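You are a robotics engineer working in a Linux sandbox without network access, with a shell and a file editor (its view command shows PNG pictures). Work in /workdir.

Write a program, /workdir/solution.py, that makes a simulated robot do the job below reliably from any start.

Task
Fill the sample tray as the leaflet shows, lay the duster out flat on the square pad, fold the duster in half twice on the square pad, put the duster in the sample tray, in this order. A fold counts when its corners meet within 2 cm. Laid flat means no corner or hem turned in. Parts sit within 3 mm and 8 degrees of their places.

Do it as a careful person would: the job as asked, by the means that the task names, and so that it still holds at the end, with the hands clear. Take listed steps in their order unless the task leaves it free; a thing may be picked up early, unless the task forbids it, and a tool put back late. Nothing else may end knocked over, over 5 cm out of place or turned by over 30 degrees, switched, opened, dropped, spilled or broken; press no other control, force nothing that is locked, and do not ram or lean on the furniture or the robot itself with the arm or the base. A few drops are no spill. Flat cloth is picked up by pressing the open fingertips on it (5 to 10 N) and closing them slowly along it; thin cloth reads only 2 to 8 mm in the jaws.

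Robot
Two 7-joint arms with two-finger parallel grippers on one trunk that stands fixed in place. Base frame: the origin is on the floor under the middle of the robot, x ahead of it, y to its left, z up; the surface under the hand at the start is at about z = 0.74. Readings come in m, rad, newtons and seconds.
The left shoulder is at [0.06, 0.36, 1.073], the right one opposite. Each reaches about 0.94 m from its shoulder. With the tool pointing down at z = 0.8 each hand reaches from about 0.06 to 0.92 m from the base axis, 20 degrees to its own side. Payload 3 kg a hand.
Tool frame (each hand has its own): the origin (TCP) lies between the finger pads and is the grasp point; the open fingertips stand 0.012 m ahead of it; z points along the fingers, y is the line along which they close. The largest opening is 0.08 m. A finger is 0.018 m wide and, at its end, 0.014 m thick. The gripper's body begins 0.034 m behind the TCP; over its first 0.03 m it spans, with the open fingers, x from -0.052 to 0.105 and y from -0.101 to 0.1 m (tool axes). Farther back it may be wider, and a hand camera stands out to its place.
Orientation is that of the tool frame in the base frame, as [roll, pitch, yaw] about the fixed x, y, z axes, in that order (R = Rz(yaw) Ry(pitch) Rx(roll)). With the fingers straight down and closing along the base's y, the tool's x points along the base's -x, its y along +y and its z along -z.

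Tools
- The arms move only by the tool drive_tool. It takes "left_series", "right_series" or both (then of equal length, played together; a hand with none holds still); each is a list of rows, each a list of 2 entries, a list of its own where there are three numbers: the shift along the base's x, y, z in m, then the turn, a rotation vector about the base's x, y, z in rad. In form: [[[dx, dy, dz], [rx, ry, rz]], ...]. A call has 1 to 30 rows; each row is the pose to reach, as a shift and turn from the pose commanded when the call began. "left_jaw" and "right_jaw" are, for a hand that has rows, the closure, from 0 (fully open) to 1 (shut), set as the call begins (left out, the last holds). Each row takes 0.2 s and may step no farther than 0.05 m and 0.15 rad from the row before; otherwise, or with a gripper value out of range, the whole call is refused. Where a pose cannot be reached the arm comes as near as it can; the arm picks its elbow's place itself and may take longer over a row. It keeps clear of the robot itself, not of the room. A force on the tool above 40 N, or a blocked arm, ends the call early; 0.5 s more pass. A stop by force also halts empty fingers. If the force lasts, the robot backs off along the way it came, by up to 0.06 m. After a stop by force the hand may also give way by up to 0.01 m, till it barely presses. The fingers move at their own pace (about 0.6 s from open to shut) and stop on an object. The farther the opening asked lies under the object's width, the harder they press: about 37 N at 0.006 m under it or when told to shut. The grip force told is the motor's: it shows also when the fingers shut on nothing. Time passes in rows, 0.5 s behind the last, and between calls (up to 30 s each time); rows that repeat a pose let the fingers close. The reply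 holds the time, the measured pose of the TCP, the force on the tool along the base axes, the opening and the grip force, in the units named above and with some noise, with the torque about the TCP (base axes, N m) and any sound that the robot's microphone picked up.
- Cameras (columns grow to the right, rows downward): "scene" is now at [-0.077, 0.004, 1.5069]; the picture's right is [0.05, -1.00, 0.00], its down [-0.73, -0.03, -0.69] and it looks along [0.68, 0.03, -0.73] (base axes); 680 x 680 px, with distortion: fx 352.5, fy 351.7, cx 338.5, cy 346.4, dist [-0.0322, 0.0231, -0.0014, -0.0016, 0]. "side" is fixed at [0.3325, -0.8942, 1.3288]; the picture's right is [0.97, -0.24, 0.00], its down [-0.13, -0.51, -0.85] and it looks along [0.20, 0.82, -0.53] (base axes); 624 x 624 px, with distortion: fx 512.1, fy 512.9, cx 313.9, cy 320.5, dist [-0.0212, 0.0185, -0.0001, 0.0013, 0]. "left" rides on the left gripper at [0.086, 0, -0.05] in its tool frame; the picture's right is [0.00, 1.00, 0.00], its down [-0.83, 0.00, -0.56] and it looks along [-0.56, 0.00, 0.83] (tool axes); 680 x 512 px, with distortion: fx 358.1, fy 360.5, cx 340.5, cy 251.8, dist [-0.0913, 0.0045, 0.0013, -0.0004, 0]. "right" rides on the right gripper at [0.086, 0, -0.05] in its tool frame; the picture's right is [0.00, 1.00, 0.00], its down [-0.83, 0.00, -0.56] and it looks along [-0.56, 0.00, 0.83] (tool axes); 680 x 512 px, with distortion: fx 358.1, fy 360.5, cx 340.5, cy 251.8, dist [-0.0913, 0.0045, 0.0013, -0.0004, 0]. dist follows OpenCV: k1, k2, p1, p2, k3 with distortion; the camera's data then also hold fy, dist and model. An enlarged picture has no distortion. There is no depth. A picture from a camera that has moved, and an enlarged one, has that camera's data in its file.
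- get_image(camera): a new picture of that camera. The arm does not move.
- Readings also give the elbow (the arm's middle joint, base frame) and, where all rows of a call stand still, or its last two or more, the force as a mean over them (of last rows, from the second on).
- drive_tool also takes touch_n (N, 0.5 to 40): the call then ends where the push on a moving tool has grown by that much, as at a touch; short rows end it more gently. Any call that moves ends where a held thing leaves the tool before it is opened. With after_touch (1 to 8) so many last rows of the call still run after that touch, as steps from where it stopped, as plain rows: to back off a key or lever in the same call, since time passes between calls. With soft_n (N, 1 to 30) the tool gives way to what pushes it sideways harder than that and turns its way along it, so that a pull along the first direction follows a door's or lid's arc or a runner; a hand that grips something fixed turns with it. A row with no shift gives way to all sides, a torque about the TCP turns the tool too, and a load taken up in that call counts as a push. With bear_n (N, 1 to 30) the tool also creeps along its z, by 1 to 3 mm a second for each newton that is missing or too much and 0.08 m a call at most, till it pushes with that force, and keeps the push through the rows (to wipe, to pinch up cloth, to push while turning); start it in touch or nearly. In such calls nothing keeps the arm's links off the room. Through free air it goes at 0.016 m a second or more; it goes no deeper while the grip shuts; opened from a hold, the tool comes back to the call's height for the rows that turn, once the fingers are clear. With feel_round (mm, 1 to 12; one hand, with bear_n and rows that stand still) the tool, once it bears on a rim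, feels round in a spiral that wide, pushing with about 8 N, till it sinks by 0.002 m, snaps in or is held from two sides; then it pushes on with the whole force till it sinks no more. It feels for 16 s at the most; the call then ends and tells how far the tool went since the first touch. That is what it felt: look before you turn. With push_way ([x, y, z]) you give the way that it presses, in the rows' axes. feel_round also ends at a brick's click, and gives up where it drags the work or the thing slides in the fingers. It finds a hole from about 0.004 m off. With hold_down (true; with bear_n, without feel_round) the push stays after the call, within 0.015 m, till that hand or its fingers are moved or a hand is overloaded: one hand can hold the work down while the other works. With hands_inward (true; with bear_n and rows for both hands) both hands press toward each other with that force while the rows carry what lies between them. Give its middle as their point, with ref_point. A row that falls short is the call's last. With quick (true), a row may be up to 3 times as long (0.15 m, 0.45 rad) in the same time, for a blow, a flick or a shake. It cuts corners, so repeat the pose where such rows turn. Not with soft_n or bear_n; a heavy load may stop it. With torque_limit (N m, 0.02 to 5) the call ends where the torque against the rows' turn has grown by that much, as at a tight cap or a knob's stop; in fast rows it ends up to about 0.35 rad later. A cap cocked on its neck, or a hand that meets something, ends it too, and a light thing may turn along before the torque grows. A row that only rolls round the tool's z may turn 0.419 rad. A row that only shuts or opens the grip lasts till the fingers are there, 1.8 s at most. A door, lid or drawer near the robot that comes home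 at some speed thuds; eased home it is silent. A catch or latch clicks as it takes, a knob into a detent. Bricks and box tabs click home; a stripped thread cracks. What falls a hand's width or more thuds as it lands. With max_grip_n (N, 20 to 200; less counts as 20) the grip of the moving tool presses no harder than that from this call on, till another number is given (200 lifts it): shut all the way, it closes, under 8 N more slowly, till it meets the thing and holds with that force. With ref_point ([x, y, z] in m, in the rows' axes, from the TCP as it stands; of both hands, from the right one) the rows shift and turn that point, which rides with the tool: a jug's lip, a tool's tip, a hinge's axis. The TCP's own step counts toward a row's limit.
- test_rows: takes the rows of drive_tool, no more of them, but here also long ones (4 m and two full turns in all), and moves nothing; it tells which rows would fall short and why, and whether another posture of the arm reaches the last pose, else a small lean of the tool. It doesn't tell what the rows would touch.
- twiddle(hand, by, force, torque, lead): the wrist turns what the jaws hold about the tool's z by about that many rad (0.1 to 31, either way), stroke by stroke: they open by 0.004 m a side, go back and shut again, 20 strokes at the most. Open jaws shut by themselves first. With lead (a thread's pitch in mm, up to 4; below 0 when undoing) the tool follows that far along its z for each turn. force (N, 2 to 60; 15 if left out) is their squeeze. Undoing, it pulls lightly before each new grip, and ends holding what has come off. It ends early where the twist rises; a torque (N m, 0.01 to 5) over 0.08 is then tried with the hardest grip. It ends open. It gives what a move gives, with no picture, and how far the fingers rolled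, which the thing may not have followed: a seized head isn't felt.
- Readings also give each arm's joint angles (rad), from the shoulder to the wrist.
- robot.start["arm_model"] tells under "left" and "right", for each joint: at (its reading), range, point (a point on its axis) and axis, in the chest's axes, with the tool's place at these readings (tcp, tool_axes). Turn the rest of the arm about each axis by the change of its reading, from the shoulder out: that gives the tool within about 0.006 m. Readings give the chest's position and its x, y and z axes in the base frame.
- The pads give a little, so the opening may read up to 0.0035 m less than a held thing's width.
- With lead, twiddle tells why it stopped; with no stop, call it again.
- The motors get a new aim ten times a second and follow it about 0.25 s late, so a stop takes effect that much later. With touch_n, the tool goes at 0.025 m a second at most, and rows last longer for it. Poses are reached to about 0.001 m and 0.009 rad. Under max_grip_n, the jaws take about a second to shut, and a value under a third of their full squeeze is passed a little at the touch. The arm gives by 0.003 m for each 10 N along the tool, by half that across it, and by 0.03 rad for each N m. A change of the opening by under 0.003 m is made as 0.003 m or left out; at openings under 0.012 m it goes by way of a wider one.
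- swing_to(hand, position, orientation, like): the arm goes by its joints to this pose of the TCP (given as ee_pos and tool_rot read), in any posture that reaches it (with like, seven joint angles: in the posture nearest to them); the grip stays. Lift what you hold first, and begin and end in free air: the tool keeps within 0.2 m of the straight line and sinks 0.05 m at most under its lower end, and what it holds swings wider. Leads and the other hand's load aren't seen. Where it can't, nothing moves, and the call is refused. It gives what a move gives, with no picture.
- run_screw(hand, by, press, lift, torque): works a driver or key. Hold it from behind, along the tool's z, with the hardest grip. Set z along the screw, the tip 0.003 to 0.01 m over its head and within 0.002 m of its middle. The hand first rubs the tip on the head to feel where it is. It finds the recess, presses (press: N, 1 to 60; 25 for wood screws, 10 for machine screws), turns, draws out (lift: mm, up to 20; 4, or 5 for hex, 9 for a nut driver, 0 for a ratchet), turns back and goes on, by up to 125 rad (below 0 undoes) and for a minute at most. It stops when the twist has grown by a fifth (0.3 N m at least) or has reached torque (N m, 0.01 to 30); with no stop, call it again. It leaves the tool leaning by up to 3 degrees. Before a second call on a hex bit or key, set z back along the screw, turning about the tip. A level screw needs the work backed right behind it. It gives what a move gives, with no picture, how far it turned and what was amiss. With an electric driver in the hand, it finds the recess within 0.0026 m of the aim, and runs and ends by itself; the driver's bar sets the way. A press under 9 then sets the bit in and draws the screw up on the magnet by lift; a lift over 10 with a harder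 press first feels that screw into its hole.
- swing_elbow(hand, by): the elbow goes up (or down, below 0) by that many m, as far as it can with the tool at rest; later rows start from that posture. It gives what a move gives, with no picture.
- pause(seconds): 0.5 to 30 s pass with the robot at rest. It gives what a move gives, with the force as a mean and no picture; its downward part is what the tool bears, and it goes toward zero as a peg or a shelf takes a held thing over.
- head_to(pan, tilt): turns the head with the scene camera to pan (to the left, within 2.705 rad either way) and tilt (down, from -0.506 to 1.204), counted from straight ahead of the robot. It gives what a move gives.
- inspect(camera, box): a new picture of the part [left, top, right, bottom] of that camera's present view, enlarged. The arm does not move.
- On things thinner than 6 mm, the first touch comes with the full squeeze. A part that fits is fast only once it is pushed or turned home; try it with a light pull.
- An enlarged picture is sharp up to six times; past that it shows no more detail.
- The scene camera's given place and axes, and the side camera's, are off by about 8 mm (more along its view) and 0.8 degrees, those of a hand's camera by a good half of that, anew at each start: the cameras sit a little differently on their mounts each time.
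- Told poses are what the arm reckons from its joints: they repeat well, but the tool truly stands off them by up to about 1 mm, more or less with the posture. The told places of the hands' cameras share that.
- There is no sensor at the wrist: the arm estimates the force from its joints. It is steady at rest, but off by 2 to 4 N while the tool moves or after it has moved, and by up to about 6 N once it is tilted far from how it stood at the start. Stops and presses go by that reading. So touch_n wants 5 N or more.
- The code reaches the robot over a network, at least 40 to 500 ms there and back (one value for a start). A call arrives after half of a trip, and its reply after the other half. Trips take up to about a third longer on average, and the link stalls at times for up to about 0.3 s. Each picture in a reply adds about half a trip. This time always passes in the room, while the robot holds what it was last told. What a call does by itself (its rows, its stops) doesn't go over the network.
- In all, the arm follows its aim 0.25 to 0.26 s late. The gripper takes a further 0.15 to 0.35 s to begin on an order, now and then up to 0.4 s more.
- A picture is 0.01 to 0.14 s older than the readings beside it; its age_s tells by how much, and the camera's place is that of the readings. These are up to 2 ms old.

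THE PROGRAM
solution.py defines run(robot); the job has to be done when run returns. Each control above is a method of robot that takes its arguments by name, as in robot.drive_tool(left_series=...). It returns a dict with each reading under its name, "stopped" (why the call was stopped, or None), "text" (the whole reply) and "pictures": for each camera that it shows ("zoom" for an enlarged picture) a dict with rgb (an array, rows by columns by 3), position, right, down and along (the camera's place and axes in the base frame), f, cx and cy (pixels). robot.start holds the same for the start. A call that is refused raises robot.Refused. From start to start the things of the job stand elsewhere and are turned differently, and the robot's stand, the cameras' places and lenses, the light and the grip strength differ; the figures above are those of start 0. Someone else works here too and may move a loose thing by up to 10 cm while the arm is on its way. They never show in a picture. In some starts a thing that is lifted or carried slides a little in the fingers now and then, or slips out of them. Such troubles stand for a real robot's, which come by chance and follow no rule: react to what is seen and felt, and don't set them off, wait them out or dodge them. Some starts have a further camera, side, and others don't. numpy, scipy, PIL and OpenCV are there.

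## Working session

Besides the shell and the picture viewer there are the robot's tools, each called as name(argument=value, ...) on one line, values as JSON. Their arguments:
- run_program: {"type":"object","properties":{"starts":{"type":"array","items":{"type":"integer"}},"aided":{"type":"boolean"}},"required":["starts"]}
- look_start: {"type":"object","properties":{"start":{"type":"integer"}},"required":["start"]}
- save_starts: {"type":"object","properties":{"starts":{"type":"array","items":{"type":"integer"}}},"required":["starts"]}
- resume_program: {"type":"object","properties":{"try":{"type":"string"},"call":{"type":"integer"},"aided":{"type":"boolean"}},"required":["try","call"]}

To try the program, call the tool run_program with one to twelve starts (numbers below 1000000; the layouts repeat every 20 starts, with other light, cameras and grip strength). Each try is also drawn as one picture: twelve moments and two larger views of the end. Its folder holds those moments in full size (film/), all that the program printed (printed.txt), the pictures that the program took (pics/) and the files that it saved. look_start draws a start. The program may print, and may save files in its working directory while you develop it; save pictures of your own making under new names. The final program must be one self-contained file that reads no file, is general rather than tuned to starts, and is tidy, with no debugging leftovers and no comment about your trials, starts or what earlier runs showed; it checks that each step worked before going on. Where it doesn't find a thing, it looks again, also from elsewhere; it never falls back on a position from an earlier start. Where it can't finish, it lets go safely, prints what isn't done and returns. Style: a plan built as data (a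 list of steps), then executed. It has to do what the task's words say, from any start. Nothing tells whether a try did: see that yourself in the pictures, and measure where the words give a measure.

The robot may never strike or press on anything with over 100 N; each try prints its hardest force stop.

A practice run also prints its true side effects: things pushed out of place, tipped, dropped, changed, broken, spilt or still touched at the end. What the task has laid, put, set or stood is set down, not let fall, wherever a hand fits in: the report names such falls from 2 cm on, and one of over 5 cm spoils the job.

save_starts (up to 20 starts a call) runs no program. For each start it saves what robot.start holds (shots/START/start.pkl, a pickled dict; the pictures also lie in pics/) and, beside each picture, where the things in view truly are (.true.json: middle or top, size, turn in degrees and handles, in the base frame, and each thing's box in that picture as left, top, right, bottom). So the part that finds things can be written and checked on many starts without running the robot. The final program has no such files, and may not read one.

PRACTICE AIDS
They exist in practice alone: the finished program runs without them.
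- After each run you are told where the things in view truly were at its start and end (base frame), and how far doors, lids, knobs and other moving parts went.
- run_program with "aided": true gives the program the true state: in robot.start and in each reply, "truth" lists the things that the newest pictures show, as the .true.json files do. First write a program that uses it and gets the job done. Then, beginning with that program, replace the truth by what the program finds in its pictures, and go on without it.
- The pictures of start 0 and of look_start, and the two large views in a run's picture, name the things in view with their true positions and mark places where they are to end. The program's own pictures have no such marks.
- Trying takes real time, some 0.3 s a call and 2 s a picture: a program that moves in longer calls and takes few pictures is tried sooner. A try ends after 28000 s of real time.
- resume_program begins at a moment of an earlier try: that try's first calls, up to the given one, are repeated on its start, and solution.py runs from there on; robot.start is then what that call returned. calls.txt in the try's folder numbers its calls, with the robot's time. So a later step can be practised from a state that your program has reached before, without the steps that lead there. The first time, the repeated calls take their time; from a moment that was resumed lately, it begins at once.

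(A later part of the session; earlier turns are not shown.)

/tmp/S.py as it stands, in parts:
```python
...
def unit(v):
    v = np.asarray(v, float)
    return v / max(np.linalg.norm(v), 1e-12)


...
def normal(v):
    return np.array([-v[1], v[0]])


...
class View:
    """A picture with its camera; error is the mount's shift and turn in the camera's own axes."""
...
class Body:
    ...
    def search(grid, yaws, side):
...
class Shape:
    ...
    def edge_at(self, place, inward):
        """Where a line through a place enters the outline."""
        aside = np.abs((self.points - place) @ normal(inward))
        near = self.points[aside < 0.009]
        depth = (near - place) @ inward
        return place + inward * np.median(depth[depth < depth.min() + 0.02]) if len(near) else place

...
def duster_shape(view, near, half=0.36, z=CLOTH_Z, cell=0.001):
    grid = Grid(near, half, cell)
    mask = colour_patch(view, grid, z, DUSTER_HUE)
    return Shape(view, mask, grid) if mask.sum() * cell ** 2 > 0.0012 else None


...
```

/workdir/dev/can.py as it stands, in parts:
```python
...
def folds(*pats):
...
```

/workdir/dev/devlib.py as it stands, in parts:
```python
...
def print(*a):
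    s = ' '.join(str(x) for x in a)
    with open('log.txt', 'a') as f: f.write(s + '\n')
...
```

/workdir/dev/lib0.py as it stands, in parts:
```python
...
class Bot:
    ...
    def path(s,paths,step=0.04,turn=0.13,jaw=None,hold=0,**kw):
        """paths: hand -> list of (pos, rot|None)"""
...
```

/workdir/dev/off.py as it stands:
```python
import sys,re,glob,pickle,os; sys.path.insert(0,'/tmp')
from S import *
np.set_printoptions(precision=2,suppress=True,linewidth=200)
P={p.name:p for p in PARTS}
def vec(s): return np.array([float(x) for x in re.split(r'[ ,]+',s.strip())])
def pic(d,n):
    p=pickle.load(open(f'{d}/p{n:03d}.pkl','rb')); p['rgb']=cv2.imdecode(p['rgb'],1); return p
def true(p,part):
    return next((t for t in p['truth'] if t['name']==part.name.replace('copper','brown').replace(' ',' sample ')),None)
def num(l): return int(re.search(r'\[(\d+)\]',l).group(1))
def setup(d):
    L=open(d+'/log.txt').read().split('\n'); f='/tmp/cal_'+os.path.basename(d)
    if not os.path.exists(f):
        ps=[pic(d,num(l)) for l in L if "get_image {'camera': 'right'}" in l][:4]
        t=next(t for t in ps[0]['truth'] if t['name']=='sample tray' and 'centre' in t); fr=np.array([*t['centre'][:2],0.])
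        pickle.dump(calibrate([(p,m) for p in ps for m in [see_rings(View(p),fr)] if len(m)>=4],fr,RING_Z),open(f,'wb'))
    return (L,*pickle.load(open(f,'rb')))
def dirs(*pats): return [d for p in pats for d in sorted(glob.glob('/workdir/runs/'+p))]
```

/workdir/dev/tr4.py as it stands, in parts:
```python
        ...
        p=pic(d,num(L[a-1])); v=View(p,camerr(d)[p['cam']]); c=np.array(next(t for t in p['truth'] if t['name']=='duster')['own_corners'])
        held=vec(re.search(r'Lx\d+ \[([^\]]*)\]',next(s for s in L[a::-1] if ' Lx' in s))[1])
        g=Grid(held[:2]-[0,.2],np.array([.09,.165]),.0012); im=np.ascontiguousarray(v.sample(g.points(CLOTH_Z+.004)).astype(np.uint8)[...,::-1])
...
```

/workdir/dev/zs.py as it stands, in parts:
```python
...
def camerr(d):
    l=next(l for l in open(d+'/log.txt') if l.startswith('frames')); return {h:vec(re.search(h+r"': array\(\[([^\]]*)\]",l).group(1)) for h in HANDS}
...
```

View /workdir/view/a.png

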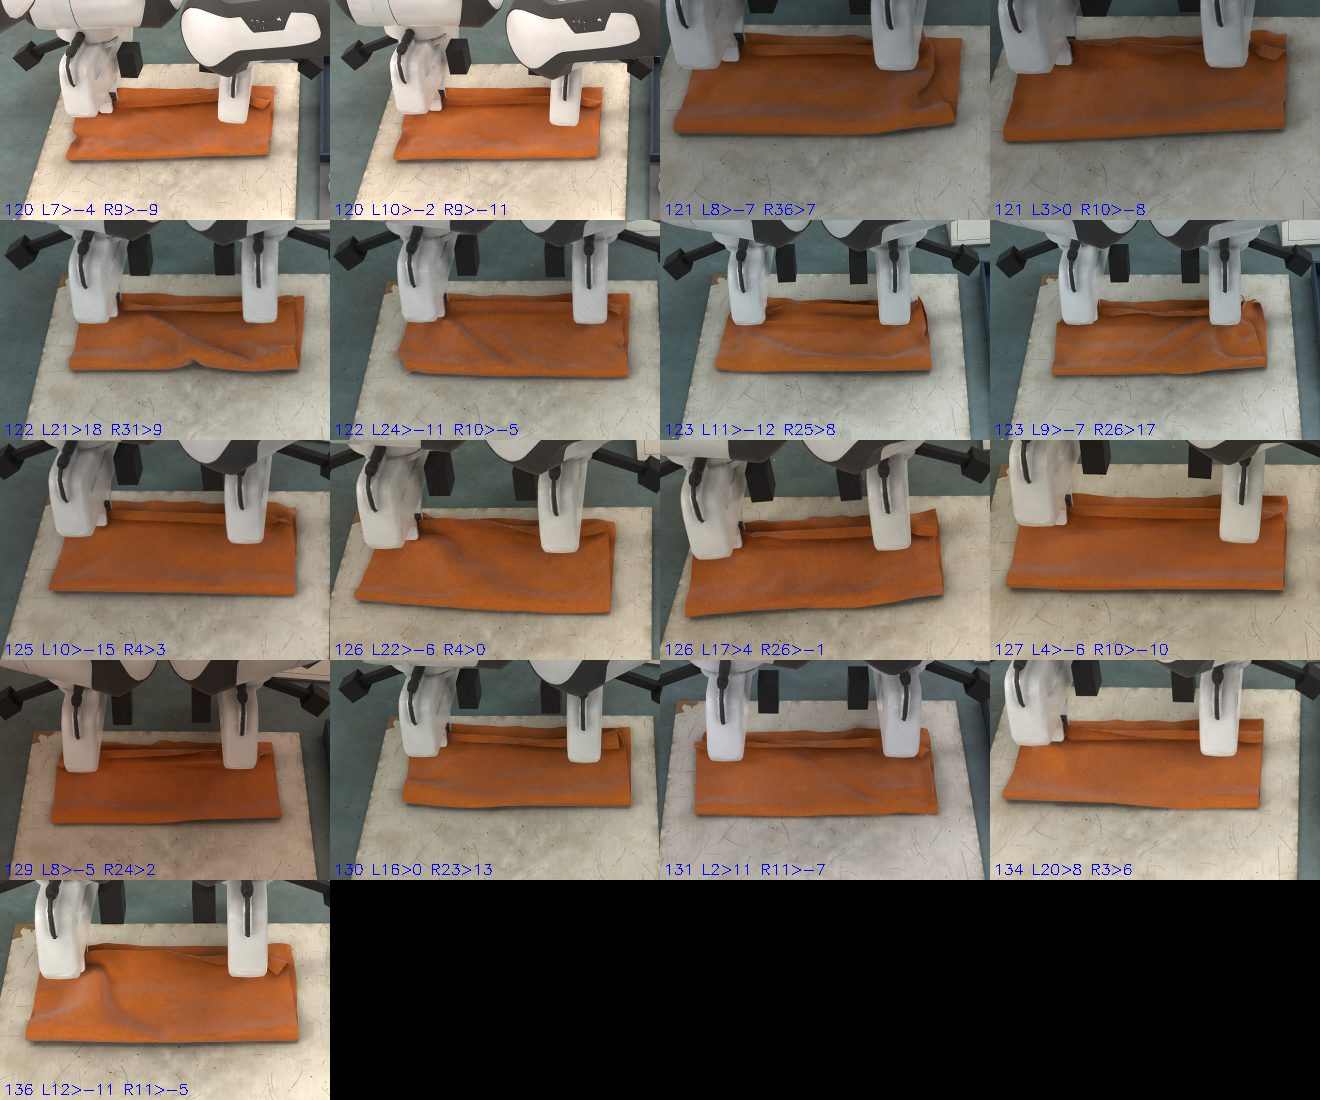

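```bash
cd /workdir/dev; cat zs.py | head -20; cat > dec.py <<'EOF'
from can import *
from zs import camerr
R=[]
for o in folds(*sys.argv[1:]):
    if o['kind']!=1 or 'open' not in o or 'held' not in o: continue
    d,seg=o['d'],o['seg']; E=camerr(d); c,b=o['open'],o['before']
    n=[num(l) for l in seg if l.startswith('  SHAPE')][0]; n=max(k for k in range(n-3,n+1) if os.path.exists(f'{d}/p{k:03d}.pkl')); p=pic(d,n)
    s=duster_shape(View(p,E[p['cam']]),c.mean(0)[:2]/1000)
    i=[k for k,l in enumerate(seg) if 'TRUE held' in l][0]; j=[k for k,l in enumerate(seg) if 'bear_n' in l][0]
    ahead=unit(b[1,:2]+b[2,:2]-b[0,:2]-b[3,:2]); side=normal(ahead)
    for k,(hand,top,bot,w) in enumerate((('R',0,1,1),('L',3,2,-1))):
        pos=lambda l:vec(re.search(hand+r'x\d+ \[([^\]]*)\]',l)[1])*1000
        held=pos(seg[i-1]); op=float(re.search(hand+r'x\d+ .*? o=([\d.]+)',seg[i-1])[1])*1000
        at=(b[bot,:2]+side*w*20)/1000
        fold=s.edge_at(at,ahead)@ahead*1000; far=s.edge_at(at,-ahead)@ahead*1000
        e=(c[top,:2]-c[bot,:2])@ahead; wb=c[bot,:2]@ahead-fold; wt=c[top,:2]@ahead-fold
        past=o['past'][k] if 'past' in o else np.nan; flap=(b[bot,:2]-held[:2])@ahead
        R.append((o['name'],hand,past,flap,op,e,wb,wt,far-fold,(c[bot,:2]-b[bot,:2])@ahead,(o['held'][bot,:2]-b[bot,:2])@ahead,(b[bot,:2]-b[top,:2])@ahead,(c[top,:2]-c[bot,:2])@side*w,(pos(seg[j])[:2]-b[top,:2])@ahead,1000*s.sides[2*k]))
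        print(o['name'],hand,'past %4.0f flap %3.0f o %.1f | e %3.0f wb %.0f wt %.0f w %.0f mv %3.0f heldmv %3.0f len %.0f in %3.0f bite %.0f side %.0f'%R[-1][2:], 'sum %.0f'%(wb+wt))
pickle.dump(R,open('/tmp/dec.pkl','wb'))
EOF
python dec.py '064*' '068*'
```

```text
# zs.py stage(1,2,3) cols px globs: raw corner zooms with true corners
from off import *
def camerr(d):
    l=next(l for l in open(d+'/log.txt') if l.startswith('frames')); return {h:vec(re.search(h+r"': array\(\[([^\]]*)\]",l).group(1)) for h in HANDS}
def zooms(d,stage):
    st=0
    for l in open(d+'/log.txt'):
        if l.startswith('STEP'): st=2 if 'half again' in l else 1 if 'in half' in l else 3
        if l.startswith('  ZOOM') and st==stage: yield int(l.split()[1])
if __name__=='__main__':
    stage,cols,px=map(int,sys.argv[1:4]); ims=[]
    for d in dirs(*sys.argv[4:]):
        for n in zooms(d,stage):
            p=pic(d,n); v=View(p,camerr(d)[p['cam']]); c=np.array(next(t for t in p['truth'] if t['name']=='duster')['own_corners'])
            im=np.ascontiguousarray(p['rgb'][...,::-1])
            for q in c:
                a=v.project(q); cv2.circle(im,tuple(int(x) for x in a),5,(255,0,0),2); cv2.putText(im,'%d'%round((q[2]-.74)*1000),(int(a[0])+8,int(a[1])),0,.8,(255,0,0),2)
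            h,w=im.shape[:2]; im=cv2.resize(im[:,(w-h)//2:(w+h)//2],(px,px),interpolation=cv2.INTER_AREA); cv2.putText(im,d[-2:]+':%d'%n,(3,14),0,.5,(0,0,0),1); ims.append(im)
    ims+=[ims[0]*0]*(-len(ims)%cols); cv2.imwrite('../view/a.png',np.vstack([np.hstack(ims[i:i+cols]) for i in range(0,len(ims),cols)]))
064:100 R past   12 flap  24 o 2.7 | e   1 wb 127 wt 128 w 131 mv   4 heldmv  -1 len 262 in   8 bite 12 side 131 sum 256
064:100 L past   13 flap  22 o 3.1 | e   7 wb 127 wt 133 w 132 mv   9 heldmv   0 len 257 in   4 bite 10 side 130 sum 260
064:102 R past   32 flap  36 o 2.9 | e -11 wb 134 wt 123 w 130 mv   5 heldmv   5 len 263 in   4 bite 13 side 130 sum 256
064:102 L past    8 flap  23 o 9.0 | e  -6 wb 130 wt 124 w 132 mv   4 heldmv  -2 len 257 in  -3 bite 14 side 131 sum 254
064:102 R past   35 flap  31 o 1.9 | e  -2 wb 131 wt 129 w 130 mv  -1 heldmv  -2 len 258 in   7 bite 6 side 130 sum 260
064:102 L past   11 flap  27 o 1.9 | e  -8 wb 131 wt 123 w 130 mv  -1 heldmv  -2 len 265 in  -7 bite 11 side 130 sum 254
064:103 R past   14 flap  27 o 2.8 | e   1 wb 127 wt 128 w 131 mv  -0 heldmv  -0 len 260 in   7 bite 10 side 132 sum 255
064:103 L past   13 flap  29 o 2.8 | e  -8 wb 135 wt 126 w 131 mv  18 heldmv  -0 len 266 in  -6 bite 13 side 131 sum 261
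064:104 R past    3 flap  24 o 2.6 | e   1 wb 132 wt 132 w 132 mv   2 heldmv   1 len 262 in   8 bite 9 side 132 sum 264
064:104 L past    2 flap  26 o 2.9 | e   5 wb 128 wt 133 w 132 mv  -2 heldmv  -2 len 265 in  -2 bite 14 side 133 sum 260
064:104 R past   12 flap  25 o 2.9 | e  -5 wb 130 wt 125 w 128 mv   0 heldmv   0 len 262 in   5 bite 13 side 130 sum 255
064:104 L past    9 flap  25 o 2.6 | e  -0 wb 132 wt 132 w 130 mv  15 heldmv   0 len 260 in  -1 bite 10 side 130 sum 263
064:105 R past  125 flap  34 o 1.9 | e  -2 wb 131 wt 129 w 132 mv   3 heldmv  -1 len 256 in  -2 bite 9 side 131 sum 260
064:105 L past   11 flap  22 o 2.7 | e  -3 wb 129 wt 126 w 132 mv   3 heldmv   2 len 258 in   1 bite 10 side 131 sum 255
064:107 R past   14 flap  27 o 2.4 | e   1 wb 132 wt 133 w 133 mv  -1 heldmv  -1 len 265 in   5 bite 11 side 134 sum 265
064:107 L past    7 flap  23 o 2.1 | e  -2 wb 132 wt 130 w 132 mv   0 heldmv  -1 len 264 in  -2 bite 11 side 132 sum 262
064:108 R past   12 flap  23 o 8.3 | e -50 wb 129 wt 79 w 130 mv  -1 heldmv   0 len 260 in  48 bite 10 side 131 sum 208
064:108 L past    9 flap  26 o 2.8 | e  -4 wb 131 wt 127 w 131 mv   1 heldmv   1 len 260 in  -5 bite 12 side 131 sum 259
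064:109 R past   27 flap  32 o 2.7 | e   7 wb 125 wt 132 w 134 mv  -0 heldmv   0 len 266 in   5 bite 15 side 136 sum 256
064:109 L past   20 flap  23 o 2.5 | e  -7 wb 127 wt 120 w 128 mv   2 heldmv   1 len 259 in  -6 bite 12 side 124 sum 247
064:111 R past   16 flap  29 o 2.8 | e  -3 wb 134 wt 131 w 134 mv   7 heldmv   1 len 265 in   8 bite 13 side 134 sum 265
064:111 L past    5 flap  23 o 2.2 | e  -8 wb 132 wt 124 w 133 mv   2 heldmv   0 len 259 in  -7 bite 11 side 133 sum 256
064:112 R past   65 flap  36 o 2.0 | e  -3 wb 133 wt 130 w 131 mv   1 heldmv   1 len 265 in   9 bite 11 side 131 sum 264
064:112 L past    9 flap  22 o 2.2 | e  -4 wb 125 wt 121 w 133 mv  -1 heldmv  -1 len 254 in -12 bite 11 side 121 sum 246
064:114 R past -133 flap  15 o 2.7 | e  -4 wb 124 wt 120 w 128 mv   5 heldmv  -2 len 258 in   6 bite 9 side 124 sum 244
064:114 L past   21 flap  32 o 2.4 | e -13 wb 124 wt 110 w 121 mv  14 heldmv   2 len 260 in   8 bite 9 side 116 sum 234
064:117 R past  -96 flap  11 o 2.5 | e  11 wb 121 wt 132 w 129 mv   2 heldmv  -1 len 260 in   3 bite 12 side 132 sum 252
064:117 L past   10 flap  25 o 2.9 | e  -2 wb 127 wt 125 w 128 mv   1 heldmv  -0 len 259 in  -5 bite 11 side 128 sum 252
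068:120 R past    9 flap  28 o 2.8 | e -10 wb 132 wt 123 w 129 mv   1 heldmv   0 len 263 in  15 bite 9 side 129 sum 255
068:120 L past    7 flap  23 o 2.5 | e  -4 wb 126 wt 121 w 129 mv   2 heldmv   0 len 256 in -12 bite 17 side 126 sum 247
068:120 R past    9 flap  25 o 2.5 | e -11 wb 132 wt 121 w 130 mv   0 heldmv  -1 len 262 in  11 bite 11 side 130 sum 253
068:120 L past   10 flap  22 o 2.2 | e  -2 wb 126 wt 124 w 130 mv   1 heldmv   0 len 258 in  -3 bite 12 side 128 sum 249
068:121 R past   36 flap  35 o 2.5 | e   7 wb 119 wt 126 w 124 mv   0 heldmv  -2 len 266 in  26 bite 13 side 113 sum 245
068:121 L past    8 flap  22 o 2.5 | e  -7 wb 129 wt 122 w 131 mv   0 heldmv   0 len 260 in   1 bite 9 side 131 sum 251
068:121 R past   10 flap  26 o 2.2 | e  -8 wb 132 wt 124 w 131 mv   1 heldmv  -1 len 263 in   0 bite 14 side 130 sum 257
068:121 L past    3 flap  20 o 2.0 | e   0 wb 129 wt 129 w 132 mv  -2 heldmv  -1 len 258 in  -3 bite 10 side 134 sum 257
068:122 R past   31 flap  33 o 2.4 | e   9 wb 119 wt 128 w 127 mv  -8 heldmv  -9 len 265 in   9 bite 14 side 124 sum 246
068:122 L past   21 flap  27 o 2.8 | e  18 wb 120 wt 138 w 129 mv   4 heldmv  -1 len 260 in   3 bite 14 side 132 sum 258
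068:122 R past   10 flap  28 o 6.4 | e  -5 wb 131 wt 126 w 130 mv  -1 heldmv  -1 len 264 in  18 bite 12 side 130 sum 257
068:122 L past   24 flap  31 o 2.4 | e -11 wb 131 wt 120 w 129 mv   5 heldmv   3 len 261 in  -3 bite 10 side 127 sum 250
068:123 R past   25 flap  31 o 2.2 | e   8 wb 121 wt 130 w 128 mv  -1 heldmv  -3 len 257 in   5 bite 10 side 129 sum 251
068:123 L past   11 flap  32 o 2.8 | e -12 wb 134 wt 122 w 129 mv  19 heldmv   7 len 256 in   9 bite 3 side 122 sum 256
068:123 R past   26 flap  22 o 2.2 | e  17 wb 110 wt 127 w 130 mv   4 heldmv  -1 len 246 in  -2 bite 8 side 128 sum 237
068:123 L past    9 flap  28 o 2.2 | e  -7 wb 133 wt 126 w 131 mv  -0 heldmv  -1 len 267 in  -6 bite 13 side 124 sum 260
068:125 R past    4 flap  26 o 2.8 | e   3 wb 130 wt 133 w 130 mv  -0 heldmv  -4 len 261 in   4 bite 15 side 131 sum 262
068:125 L past   10 flap  29 o 2.8 | e -15 wb 134 wt 119 w 132 mv   2 heldmv   1 len 265 in  -5 bite 10 side 131 sum 254
068:126 R past    4 flap  22 o 2.6 | e   0 wb 126 wt 126 w 130 mv  -4 heldmv  -3 len 261 in   5 bite 11 side 129 sum 253
068:126 L past   22 flap  31 o 2.9 | e  -6 wb 135 wt 129 w 133 mv  12 heldmv   7 len 265 in  -2 bite 10 side 132 sum 263
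068:126 R past   26 flap  31 o 2.9 | e  -1 wb 85 wt 84 w 93 mv   2 heldmv  -1 len 259 in   1 bite 11 side 127 sum 168
068:126 L past   17 flap  31 o 2.3 | e   4 wb 120 wt 124 w 129 mv  44 heldmv   5 len 261 in   1 bite 10 side 123 sum 244
068:127 R past   10 flap  32 o 2.5 | e -10 wb 133 wt 123 w 131 mv   3 heldmv   0 len 261 in   3 bite 10 side 130 sum 256
068:127 L past    4 flap  23 o 6.5 | e  -6 wb 131 wt 125 w 130 mv   7 heldmv   0 len 256 in  -6 bite 11 side 131 sum 255
068:129 R past   24 flap  32 o 2.7 | e   2 wb 127 wt 129 w 132 mv  -2 heldmv  -3 len 263 in   6 bite 9 side 127 sum 256
068:129 L past    8 flap  28 o 2.7 | e  -5 wb 131 wt 126 w 132 mv   0 heldmv  -2 len 263 in  -4 bite 13 side 131 sum 258
068:130 R past   23 flap  36 o 2.6 | e  13 wb 123 wt 136 w 137 mv  -6 heldmv  -6 len 268 in   7 bite 13 side 140 sum 259
068:130 L past   16 flap  28 o 2.6 | e  -0 wb 127 wt 126 w 124 mv   1 heldmv  -2 len 261 in  -2 bite 10 side 123 sum 253
068:131 R past   11 flap  28 o 2.7 | e  -7 wb 130 wt 123 w 129 mv  -1 heldmv  -1 len 262 in   4 bite 9 side 130 sum 253
068:131 L past    2 flap  24 o 2.7 | e  11 wb 120 wt 131 w 126 mv   6 heldmv   0 len 259 in  -4 bite 14 side 129 sum 250
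068:134 R past    3 flap  22 o 2.4 | e   6 wb 126 wt 132 w 133 mv   2 heldmv  -4 len 260 in   5 bite 11 side 131 sum 258
068:134 L past   20 flap  31 o 2.8 | e   8 wb 125 wt 133 w 132 mv  -1 heldmv  -1 len 267 in   3 bite 12 side 135 sum 259
068:136 R past   11 flap  29 o 2.4 | e  -5 wb 135 wt 130 w 132 mv  -2 heldmv  -2 len 266 in   6 bite 11 side 131 sum 265
068:136 L past   12 flap  26 o 1.8 | e -11 wb 134 wt 123 w 132 mv   2 heldmv  -1 len 259 in  -4 bite 10 side 135 sum 257
```

```bash
cd /workdir; wc -l src/*.py; cat src/h_fold.py
```

```text
  292 src/a_base.py
   93 src/b_see.py
  183 src/c_things.py
  122 src/d_survey.py
  432 src/e_parts.py
  174 src/f_shape.py
  414 src/g_cloth.py
  181 src/h_fold.py
   54 src/i_plan.py
 1945 total
# ---------------------------------------------------------------- folding the duster

# margin: from a corner to the pinch, along the edge; dip: of the outer finger; high, lean: how the hand lets go;
# flap: from the hand to the edge once that is unrolled; pucker: how far the pinch draws the corner in; aside: how far
# the upper half is set to the left; trust: the share of an overshoot seen at the fold that shows at the edge;
# top, size: the height and the outline of the folded cloth.
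Fold = namedtuple("Fold", "pinch margin dip high lean flap pucker aside trust top size")
FIRST_FOLD = Fold(Pinch(0.036, 0.011, 7, 0.0008), margin=0.045, dip=0.0, high=0.004, lean=0.2, flap=0.022, pucker=0.003,
                  aside=0.004, trust=0.4, top=PAD_Z + 0.005, size=np.array([0.5, 1.0]) * DUSTER_SIDE)
SECOND_FOLD = Fold(Pinch(0.046, 0.016, 11, 0.0025), margin=0.06, dip=0.05, high=0.015, lean=0.6, flap=0.037, pucker=0.0,
                   aside=0.0, trust=0.8, top=PAD_Z + 0.010, size=np.array([0.5, 0.5]) * DUSTER_SIDE)
STOP_SHORT = 0.012


def measures(shape, size, slack):
    """Whether the outline is that of neatly stacked layers of this length and width."""
    over = 2 * shape.half - size
    return over.max() < slack and over.min() > -0.012 and shape.spread * DUSTER_SIDE ** 2 > 0.88 * size.prod()


def dog_eared(shape, tips):
    """Whether a corner that is turned in shows as an edge inside the outline, near one of these tips."""
    points = shape.grid.points(CLOTH_Z)
    slope = ndimage.gaussian_gradient_magnitude(np.log(shape.view.sample(points).sum(-1) + 10), 1.5)
    deep = ndimage.distance_transform_edt(shape.mask) * shape.grid.cell > 0.018
    near = np.min([np.linalg.norm(points[..., :2] - tip.place, axis=-1) for tip in tips], 0) < 0.075
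    print('  NOTE ear', np.sort(slope[deep & near])[-40].round(3))
    return np.count_nonzero(slope[deep & near] > 0.024) >= 40


def head_outline(job):
    """The outline as the head's camera sees it, which works while the hands hold the duster."""
    frame = job.duster.frame
    return duster_shape(job.body.close_up("scene", at_height(frame, CLOTH_Z), 0.17), frame, 0.22)


def overshoot(unfolded, folded, place, ahead):
    """How far the carried edge would pass the resting one, abreast of a place, judged by the fold; None if unseen."""
    if unfolded is None or folded is None:
        return None
    first, last = (unfolded.edge_at(place, way) @ ahead for way in (ahead, -ahead))
    past = 2 * folded.edge_at(place, ahead) @ ahead - first - last
    return past if abs(last - first - DUSTER_SIDE) < 0.02 and abs(past) < 0.04 else None


def skimming(hand, pose, opening, z):
    """The pose, leaned into reach, with its lowest fingertip at height z."""
    pose = eased(hand, pose.level(z + FINGERTIP)) or pose
    return pose.shifted(UP * (z - (pose.position + pose.rotation.apply(hand_points(opening)))[:, 2].min()))


def arc(start, end, height, parts):
    """Stations along an arch between two poses of each hand."""
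    return [{hand: start[hand].toward(end[hand], (part + (1 - np.cos(np.pi * part)) / 2) / 2)
             .shifted(UP * height * np.sin(np.pi * part)) for hand in start} for part in parts]


def fold_over(job, routes, fold):
    """Carry an edge over onto the opposite one; routes gives each hand the tip it moves and the tip that is to meet."""
    body, shape = job.body, job.duster
    moving, resting = ({hand: shape.tips[route[end]].place for hand, route in routes.items()} for end in (0, 1))
    ahead = unit(sum(resting[hand] - moving[hand] for hand in routes))
    sides = {hand: normal(ahead) * np.sign(normal(ahead) @ (shape.middle - moving[hand])) for hand in routes}

    def beside(hand, corner, back, inward, lean=0.0):
        yaw = nearest_angle(bearing(sides[hand]), easy_yaw(hand, shape.middle))
        return Pose(at_height(corner - ahead * back + sides[hand] * inward, PRESS_Z + 0.002), yaw, ahead * lean)

    def over(backs, high, lean=0.0):
        return {hand: skimming(hand, beside(hand, resting[hand] + normal(ahead) * fold.aside, back,
                                            fold.margin - fold.pucker, lean), 0.03, fold.top + high)
                for hand, back in zip(routes, np.broadcast_to(backs, len(routes)))}

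    park(job, *HANDS)
    body.call("head_to", pan=0.0, tilt=0.87)
    body.view("scene")
    unfolded = head_outline(job)
    grips = {hand: beside(hand, moving[hand], 0.0, fold.margin, -fold.dip) for hand in routes}
    edges = {hand: shape.edge_at(pose.position[:2], ahead) for hand, pose in grips.items()}
    body.robot.cloth('before')
    pinch(job, {hand: pose.at(at_height(edges[hand] + ahead * fold.pinch.inset, pose.position[2]))
                for hand, pose in grips.items()}, fold.pinch, ahead)
    start = {hand: body.pose(hand) for hand in routes}
    for lean, parts in ((0.0, np.arange(1, 7) / 10), (fold.lean, np.arange(7, 11) / 10)):
        carry(job, arc(start, over(fold.flap + STOP_SHORT, fold.high, lean), 0.075 - fold.high / 2, parts), settle=1)
    folded = head_outline(job)
    past = np.array([overshoot(unfolded, folded, edge, ahead) or -STOP_SHORT for edge in edges.values()]) + STOP_SHORT
    flaps = fold.flap + np.clip(fold.trust * past, -0.008, STOP_SHORT)
    print('  NOTE past', (past * 1000).round())
    carry(job, [over(flaps, fold.high, fold.lean)], step=0.006, settle=1)
    body.robot.cloth('held')
    body.stay(routes, 2, opening=0.03)
    body.robot.cloth('opened')
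    body.drive(by_hand([over(flaps - 0.012, 0.002), over(-0.02, 0.002)]), step=0.008)
    body.robot.cloth('swept')
    press(job, {hand: skimming(hand, beside(hand, corner, 0.022, 0.028), 0.0, fold.top + 0.002)
                for hand, corner in resting.items()}, 0.0, 8, dict.fromkeys(routes, ahead * 0.03))
    rise(job, routes, HOVER_Z + 0.02)
    check_fold(job, shape, fold)


def check_fold(job, unfolded, fold):
    """The lower half stays put, so an upper half that stands out beyond it or a fold out of place shows in the outline."""
    shape = look_at_duster(job, job.pad[:2])
    beyond = max(-unfolded.depth(point) for point in shape.points)
    print('  NOTE beyond', round(beyond * 1000))
    if beyond > 0.014 or not (measures(shape, fold.size, 0.009) and on_pad(job, shape)):
        raise Trouble("the corners do not meet")


def fold_once(job):
    """Fold the near half onto the far one, with both hands."""
    fold_over(job, {"right": (0, 1), "left": (3, 2)}, FIRST_FOLD)
    if dog_eared(job.duster, job.duster.tips[1:3]):
        raise Trouble("a corner is turned in")


def fold_twice(job):
    """Fold the right half of the strip onto the left one, so that the second fold faces the tray."""
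    fold_over(job, {"left": (1, 2)}, SECOND_FOLD)


# ---------------------------------------------------------------- putting the duster away

PACKET_PINCH = Pinch(opening=0.046, inset=0.016, force=9, least=0.0025)
PACKET_ASKEW = 0.4

# Stations in the bay's frame, each with the hand's height, its turn (which keeps the folded edge taut) and its lean.
WAY_TO_BAY = (((-0.05, 0.30), 0.045, 0.09, 0.3), ((-0.025, 0.19), 0.055, 0.3, 0.3), ((-0.02, 0.05), 0.055, 0.3, 0.3),
              ((-0.025, -0.015), 0.045, 0.12, 0.2), ((-0.035, -0.065), 0.024, -0.1, 0.0))


def look_in_bay(job):
    """The duster's outline in the tray's bay, seen from above by the right camera."""
    clear_hands(job)
    park(job, "left")
    bay = bay_frame(job)
    view = look_from(job, "right", looking_pose(at_height(bay, TABLE_Z), 0.3, 0.0, 0.15))
    shape = duster_shape(view, bay, 0.25, TRAY_FLOOR_Z + 0.012)
    job.body.robot.seen(shape)
    if shape is None or box_gap(bay, BAY_HALF, shape.middle) > -0.03:
        raise Trouble("it is not in the bay")
    job.duster = shape
    return shape


def stow(job):
    """Take the packet where its two folds meet, so that no layer can slide, and draw it over the wall into the bay."""
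    body, shape, bay = job.body, job.duster, bay_frame(job)
    inward = heading(shape.frame[2] + np.pi / 2 - PACKET_ASKEW)
    place = shape.edge_at(placed(0.012 - shape.half, shape.frame), inward) + inward * PACKET_PINCH.inset
    start = Pose(at_height(place, PRESS_Z + 0.003), shape.frame[2] - PACKET_ASKEW, -inward * 0.05)
    hand, other = ("right", "left") if arm_span("right", start) < 0.71 else ("left", "right")
    park(job, other)
    pinch(job, {hand: start}, PACKET_PINCH, inward)
    body.robot.cloth('pinched')
    carry(job, [{hand: Pose(at_height(placed(spot, bay), TABLE_Z + high), bay[2] - PACKET_ASKEW + turn, -Y * lean)}
                for spot, high, turn, lean in WAY_TO_BAY], step=0.02)
    body.robot.cloth('carried')
    body.stay([hand], 3, opening=0.04)


def in_bay(job, shape):
    return box_gap(bay_frame(job), BAY_HALF, shape.points).max() < -0.002


def settle(job):
    """Draw the packet clear of the bay's walls and press its loose corners down."""
    shape = look_in_bay(job)
    for _ in range(3):
        if not in_bay(job, shape):
            press(job, {"right": Pose(at_height(shape.frame, PRESS_Z + 0.012), shape.frame[2])}, 0.07, 5)
            drag(job, {"right": Pose(at_height(bay_frame(job), PRESS_Z), job.tray[2])}, 5)
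            shape = look_in_bay(job)
    out = heading(shape.frame[2] + np.pi / 2)
    pose = Pose(at_height(placed(shape.half - [0.04, 0.025], shape.frame), PRESS_Z + 0.012), bearing(out))
    if box_gap(bay_frame(job), BAY_HALF, pose.position) < -0.04:
        press(job, {"right": pose}, 0.04, 9, {"right": out * 0.03})
        shape = look_in_bay(job)
    if not (in_bay(job, shape) and measures(shape, SECOND_FOLD.size, 0.03)):
        raise Trouble("it does not lie folded in the bay")
```

```bash
cd /workdir; cat src/i_plan.py; cat dev/devlib.py; cat dev/e12.py; cat dev/e17.py; cat dev/mk.sh
```

```text
# ---------------------------------------------------------------- the plan

# recover: what frees the hands after a mishap; back_to: the action to take up again then, if not the step's own.
Step = namedtuple("Step", "name action recover back_to tries", defaults=(None, None, 3))

PLAN = [
    Step("find the tray, the pad and the leaflet", find_furniture),
    Step("measure the tray", measure_tray, back_to=find_furniture),
    Step("measure the leaflet", measure_leaflet, back_to=find_furniture),
    Step("find the parts", find_parts),
    *[Step(f"seat the {part.name}", partial(seat_part, part=part), free_hand, find_parts, 4) for part in PARTS],
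    Step("check the filled tray", check_parts, back_to=find_parts),
    Step("measure the pad", measure_pad, find_furniture),
    Step("lay the duster flat on the pad", lay_flat, lay_aside),
    Step("fold the duster in half", fold_once, lay_aside, lay_flat, 5),
    Step("fold the duster in half again", fold_twice, lay_aside, lay_flat, 5),
    Step("put the duster in the tray", stow, lay_aside, lay_flat),
    Step("settle the duster in the tray", settle, lay_aside, lay_flat),
]


def worked(name, action, job):
    """Carry out an action; tells whether it worked."""
    try:
        action(job)
    except Trouble as trouble:
        print(f"Could not {name}: {trouble}.")
        return False
    return True


def execute(plan, job):
    """Work through a plan, going back after a mishap; gives the steps that remain undone."""
    failures, index = Counter(), 0
    while index < len(plan):
        step = plan[index]
        print('STEP', step.name, job.body.robot.n)
        if worked(step.name, step.action, job):
            index += 1
            continue
        failures[step.name] += 1
        if step.recover:
            worked("recover from that", step.recover, job)
        if failures[step.name] == step.tries:
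            break
        index = [other.action for other in plan].index(step.back_to or step.action)
    return plan[index:]


def run(robot):
    job = Job(robot)
    undone = execute(PLAN, job)
    worked("clear the hands", lambda job: park(job, *HANDS), job)
    print("Not done: " + "; ".join(step.name for step in undone) + "." if undone else "The job is done.")

# ======================= development only =======================
import os, pickle, time, traceback
_print = print
_log = []; _T0=time.time(); CAP=4200; SKIP=False
def print(*a):
    s = ' '.join(str(x) for x in a)
    with open('log.txt', 'a') as f: f.write(s + '\n')
np.set_printoptions(precision=4, suppress=True, linewidth=200)
_KNOWN = ('clock','left_','right_','chest','head pan','left joints','right joints','taken')
class Spy:
    def __init__(s, robot):
        s._r = robot; s.start = robot.start; s.Refused = robot.Refused; s.n = 0; s.truth = robot.start.get('truth'); s.last=dict(robot.start); s.npic=0
    def __getattr__(s, name):
        f = getattr(s._r, name)
        def g(**k):
            if time.time()-_T0>CAP: raise SystemError('real time cap')
            try: r = f(**k)
            except s.Refused as e:
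                print('   REFUSED', name, e); raise
            s.n += 1
            s.last.update({a:b for a,b in r.items() if a!='pictures'})
            if r.get('truth'): s.truth = r['truth']
            extra = [l.split('; the commanded')[0] for l in r['text'].split('\n') if not l.startswith(_KNOWN) and 'times; it has' not in l and 'stops so far' not in l]
            hs = [h for h in HANDS if h + '_series' in k]
            opts = {a: (round(b,3) if isinstance(b,float) else b) for a, b in k.items() if 'series' not in a}
            line = f"   [{s.n}] t={s.last['clock']} {name} {opts}"
            if name != 'test_rows':
                for h in hs: line += f" {h[0].upper()}x{len(k[h+'_series'])} {r[h+'_ee_pos']} F{r[h+'_wrist_force']} o={r[h+'_opening']}/{r[h+'_finger_force']}"
            for c, p in r.get('pictures', {}).items():
                pickle.dump(dict(p, rgb=cv2.imencode('.png', p['rgb'])[1], cam=k.get('camera'), truth=s.truth), open(f'p{s.n:03d}.pkl', 'wb'))
            print(line, *extra)
            if hs or name.startswith('swing'): open('joints.txt','a').write(f"{s.n} "+' | '.join(f"{r[h+'_joint angles']} e{r[h+'_elbow']} p{r[h+'_ee_pos']} r{r[h+'_tool_rot']}" for h in HANDS)+'\n')
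            return r
        return g
    def thing(s, name, key=None):
        for t in s.truth or []:
            if t['name'] == name and (key is None or key in t): return t
    def cloth(s, tag=''):
        t = s.thing('duster')
        if t:
            c = np.array(t['own_corners'])
            print('  TRUE', tag, 'open', t['lies_open'], 'top', t['top_z'], 'z', [int(round((q[2]-0.74)*1000)) for q in c], 'd', [int(round(1000*distance(c[i], c[j]))) for i, j in ((0,1),(1,2),(2,3),(3,0),(0,2),(1,3))], f'h{1000*max(distance(a[:2],b[:2]) for a in c for b in c):.0f}', t['own_corners'])
        return t
    def seen(s, shape):
        if shape: print(f'  SHAPE [{s.n}] t={s.last["clock"]:.0f} {shape.spread:.3f}', 'size', (shape.half*2000).round().astype(int), 'sides', (shape.sides*1000).round().astype(int), 'clean', [round(t.clean, 1) for t in shape.tips], f'n{shape.notch*1000:.0f}', shape.frame.round(3))
        s.cloth()
def dev(fn):
    def run(robot):
        t0 = time.time()
        try: fn(Spy(robot))
        except Exception:
            print(traceback.format_exc()); _print('EXC', traceback.format_exc()[-300:])
        print('real', time.time() - t0)
    return run

def variant(options):
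    for i in range(99):
        try: os.mkdir(f'/tmp/var/{i}'); break
        except FileExistsError: pass
    print('NOTE variant', i, options[i % len(options)], os.getcwd(), time.strftime('%T')); return options[i % len(options)]
def corners(job,cam,idx):
    for i in idx:
        job.body.close_up(cam,at_height(job.duster.tips[i].place,0.75),0.045); print('  ZOOM',job.body.robot.n,i)
def hooked(step):
    def act(job):
        try: step.action(job)
        finally:
            if step.action is measure_pad: print('frames',job.tray,job.pad,job.leaflet,job.body.camera_error)
        if step.action is fold_once: corners(job,'left',(1,2))
        if step.action is fold_twice: corners(job,'left',(2,))
        if step.action is settle: corners(job,'right',(2,))
    return act
@dev
def run(robot):
    job=Job(robot); acts={s.action:hooked(s) for s in PLAN}
    plan=[s._replace(action=acts[s.action],back_to=acts.get(s.back_to)) for s in PLAN]
    if SKIP: plan=[s for s in plan if 'seat' not in s.name and 'parts' not in s.name]
    undone=execute(plan,job); print('NOTE undone',[s.name for s in undone]); park(job,*HANDS)
import random
R=random.SystemRandom()
strict=check_fold
def check_fold(job,unfolded,fold):
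    try: strict(job,unfolded,fold)
    except Trouble:
        print('  NOTE strict says no')
        if abs(2*job.duster.half-fold.size).max()>.03: raise
def grip(job,v,z=0.003):
    shape=job.duster; inward=heading(shape.frame[2]+np.pi/2); edge=shape.edge_at(placed((0,-shape.half[1]),shape.frame),inward)
    for hand in ('right','left'):
        if v.startswith('along'):
            how=Pinch(int(v[5:])/1000,.011,9,.0015); pose=Pose(at_height(edge+inward*how.inset,PRESS_Z+z),shape.frame[2]-OUTWARD[hand]*np.pi/2); way=np.zeros(2)
        else:
            how=Pinch(.07,.028,9,.0015); pose=Pose(at_height(edge+inward*how.inset,PRESS_Z+z),shape.frame[2],-inward*.05); way=inward
        if arm_span(hand,pose)<max(.71,arm_span('left',pose.at(at_height(placed((0,-.055),bay_frame(job)),.77)))): break
    park(job,*set(HANDS)-{hand}); pinch(job,{hand:pose},how,way); job.body.robot.cloth('pinched')
    return hand,job.body.pose(hand)._replace(lean=np.zeros(2)),inward,how
def stow2(job):
    body=job.body; v=R.choice(('along40','along60','bite70')); print('  NOTE stow',v); f=job.duster.frame[2]
    hand,start,inward,how=grip(job,v)
    end=Pose(at_height(placed((0,-0.055 if v[0]=='a' else -0.035),bay_frame(job)),TRAY_FLOOR_Z+0.02),start.yaw-f+job.tray[2])
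    stations=[start.toward(end,part).level(TABLE_Z+h)._replace(lean=-inward*lean) for part,h,lean in ((0.08,0.06,0.3),(0.4,.075,0.3),(0.62,.075,0.3),(0.8,0.06,0.3),(0.93,0.04,0.2))]
    carry(job,[{hand:s} for s in stations+[end]],step=0.02); body.robot.cloth('carried')
    body.stay([hand],3,opening=0.04)
    print('STEP settle',body.robot.n); look_in_bay(job)
def unstow(job):
    body=job.body; print('  NOTE stow back'); f=job.duster.frame[2]; hand,start,inward,how=grip(job,'along40',.005)
    x=np.clip(job.pad[0]+.066,0,.64); y=min(job.pad[1]+.01,.16); yaw=start.yaw-f
    carry(job,[{hand:Pose(p,yaw)} for p in ([start.position[0],start.position[1]+.04,TABLE_Z+.11],[start.position[0],start.position[1]+.11,TABLE_Z+.175],[x,y+.15,TABLE_Z+.175])],step=.03,settle=3)
    carry(job,[{hand:Pose([x,y+.15*(1-p),TABLE_Z+.14-.118*p*p],yaw,-Y*.25*np.sin(np.pi*p))} for p in np.linspace(0,1,8)],step=.02); body.robot.cloth('carried')
    body.stay([hand],3,opening=0.04); print('STEP settle',body.robot.n); look_at_duster(job,job.pad[:2]+[.05,.05])
@dev
def run(robot):
    global CAP; CAP=2700
    job=Job(robot)
    head=[s for s in PLAN[:-6] if 'seat' not in s.name and 'parts' not in s.name and 'filled' not in s.name]+[PLAN[-6]]
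    execute(head,job); print('frames',job.tray,job.pad,job.leaflet,job.body.camera_error)
    for cycle in range(3):
        undone=execute(PLAN[-5:-2],job); print('NOTE undone',[s.name for s in undone])
        if undone: break
        try:
            for i in range(5):
                print('STEP put',robot.n); stow2(job)
                if time.time()-_T0>CAP-200 or not measures(job.duster,SECOND_FOLD.size,.04) or i==4: break
                print('STEP put',robot.n); unstow(job)
                if not measures(job.duster,SECOND_FOLD.size,.04): break
        except Trouble as t: print('Could not',t); lay_aside(job)
        if time.time()-_T0>CAP-600: break
    park(job,*HANDS)
#!/bin/bash
cat "$@" > /workdir/solution.py
```

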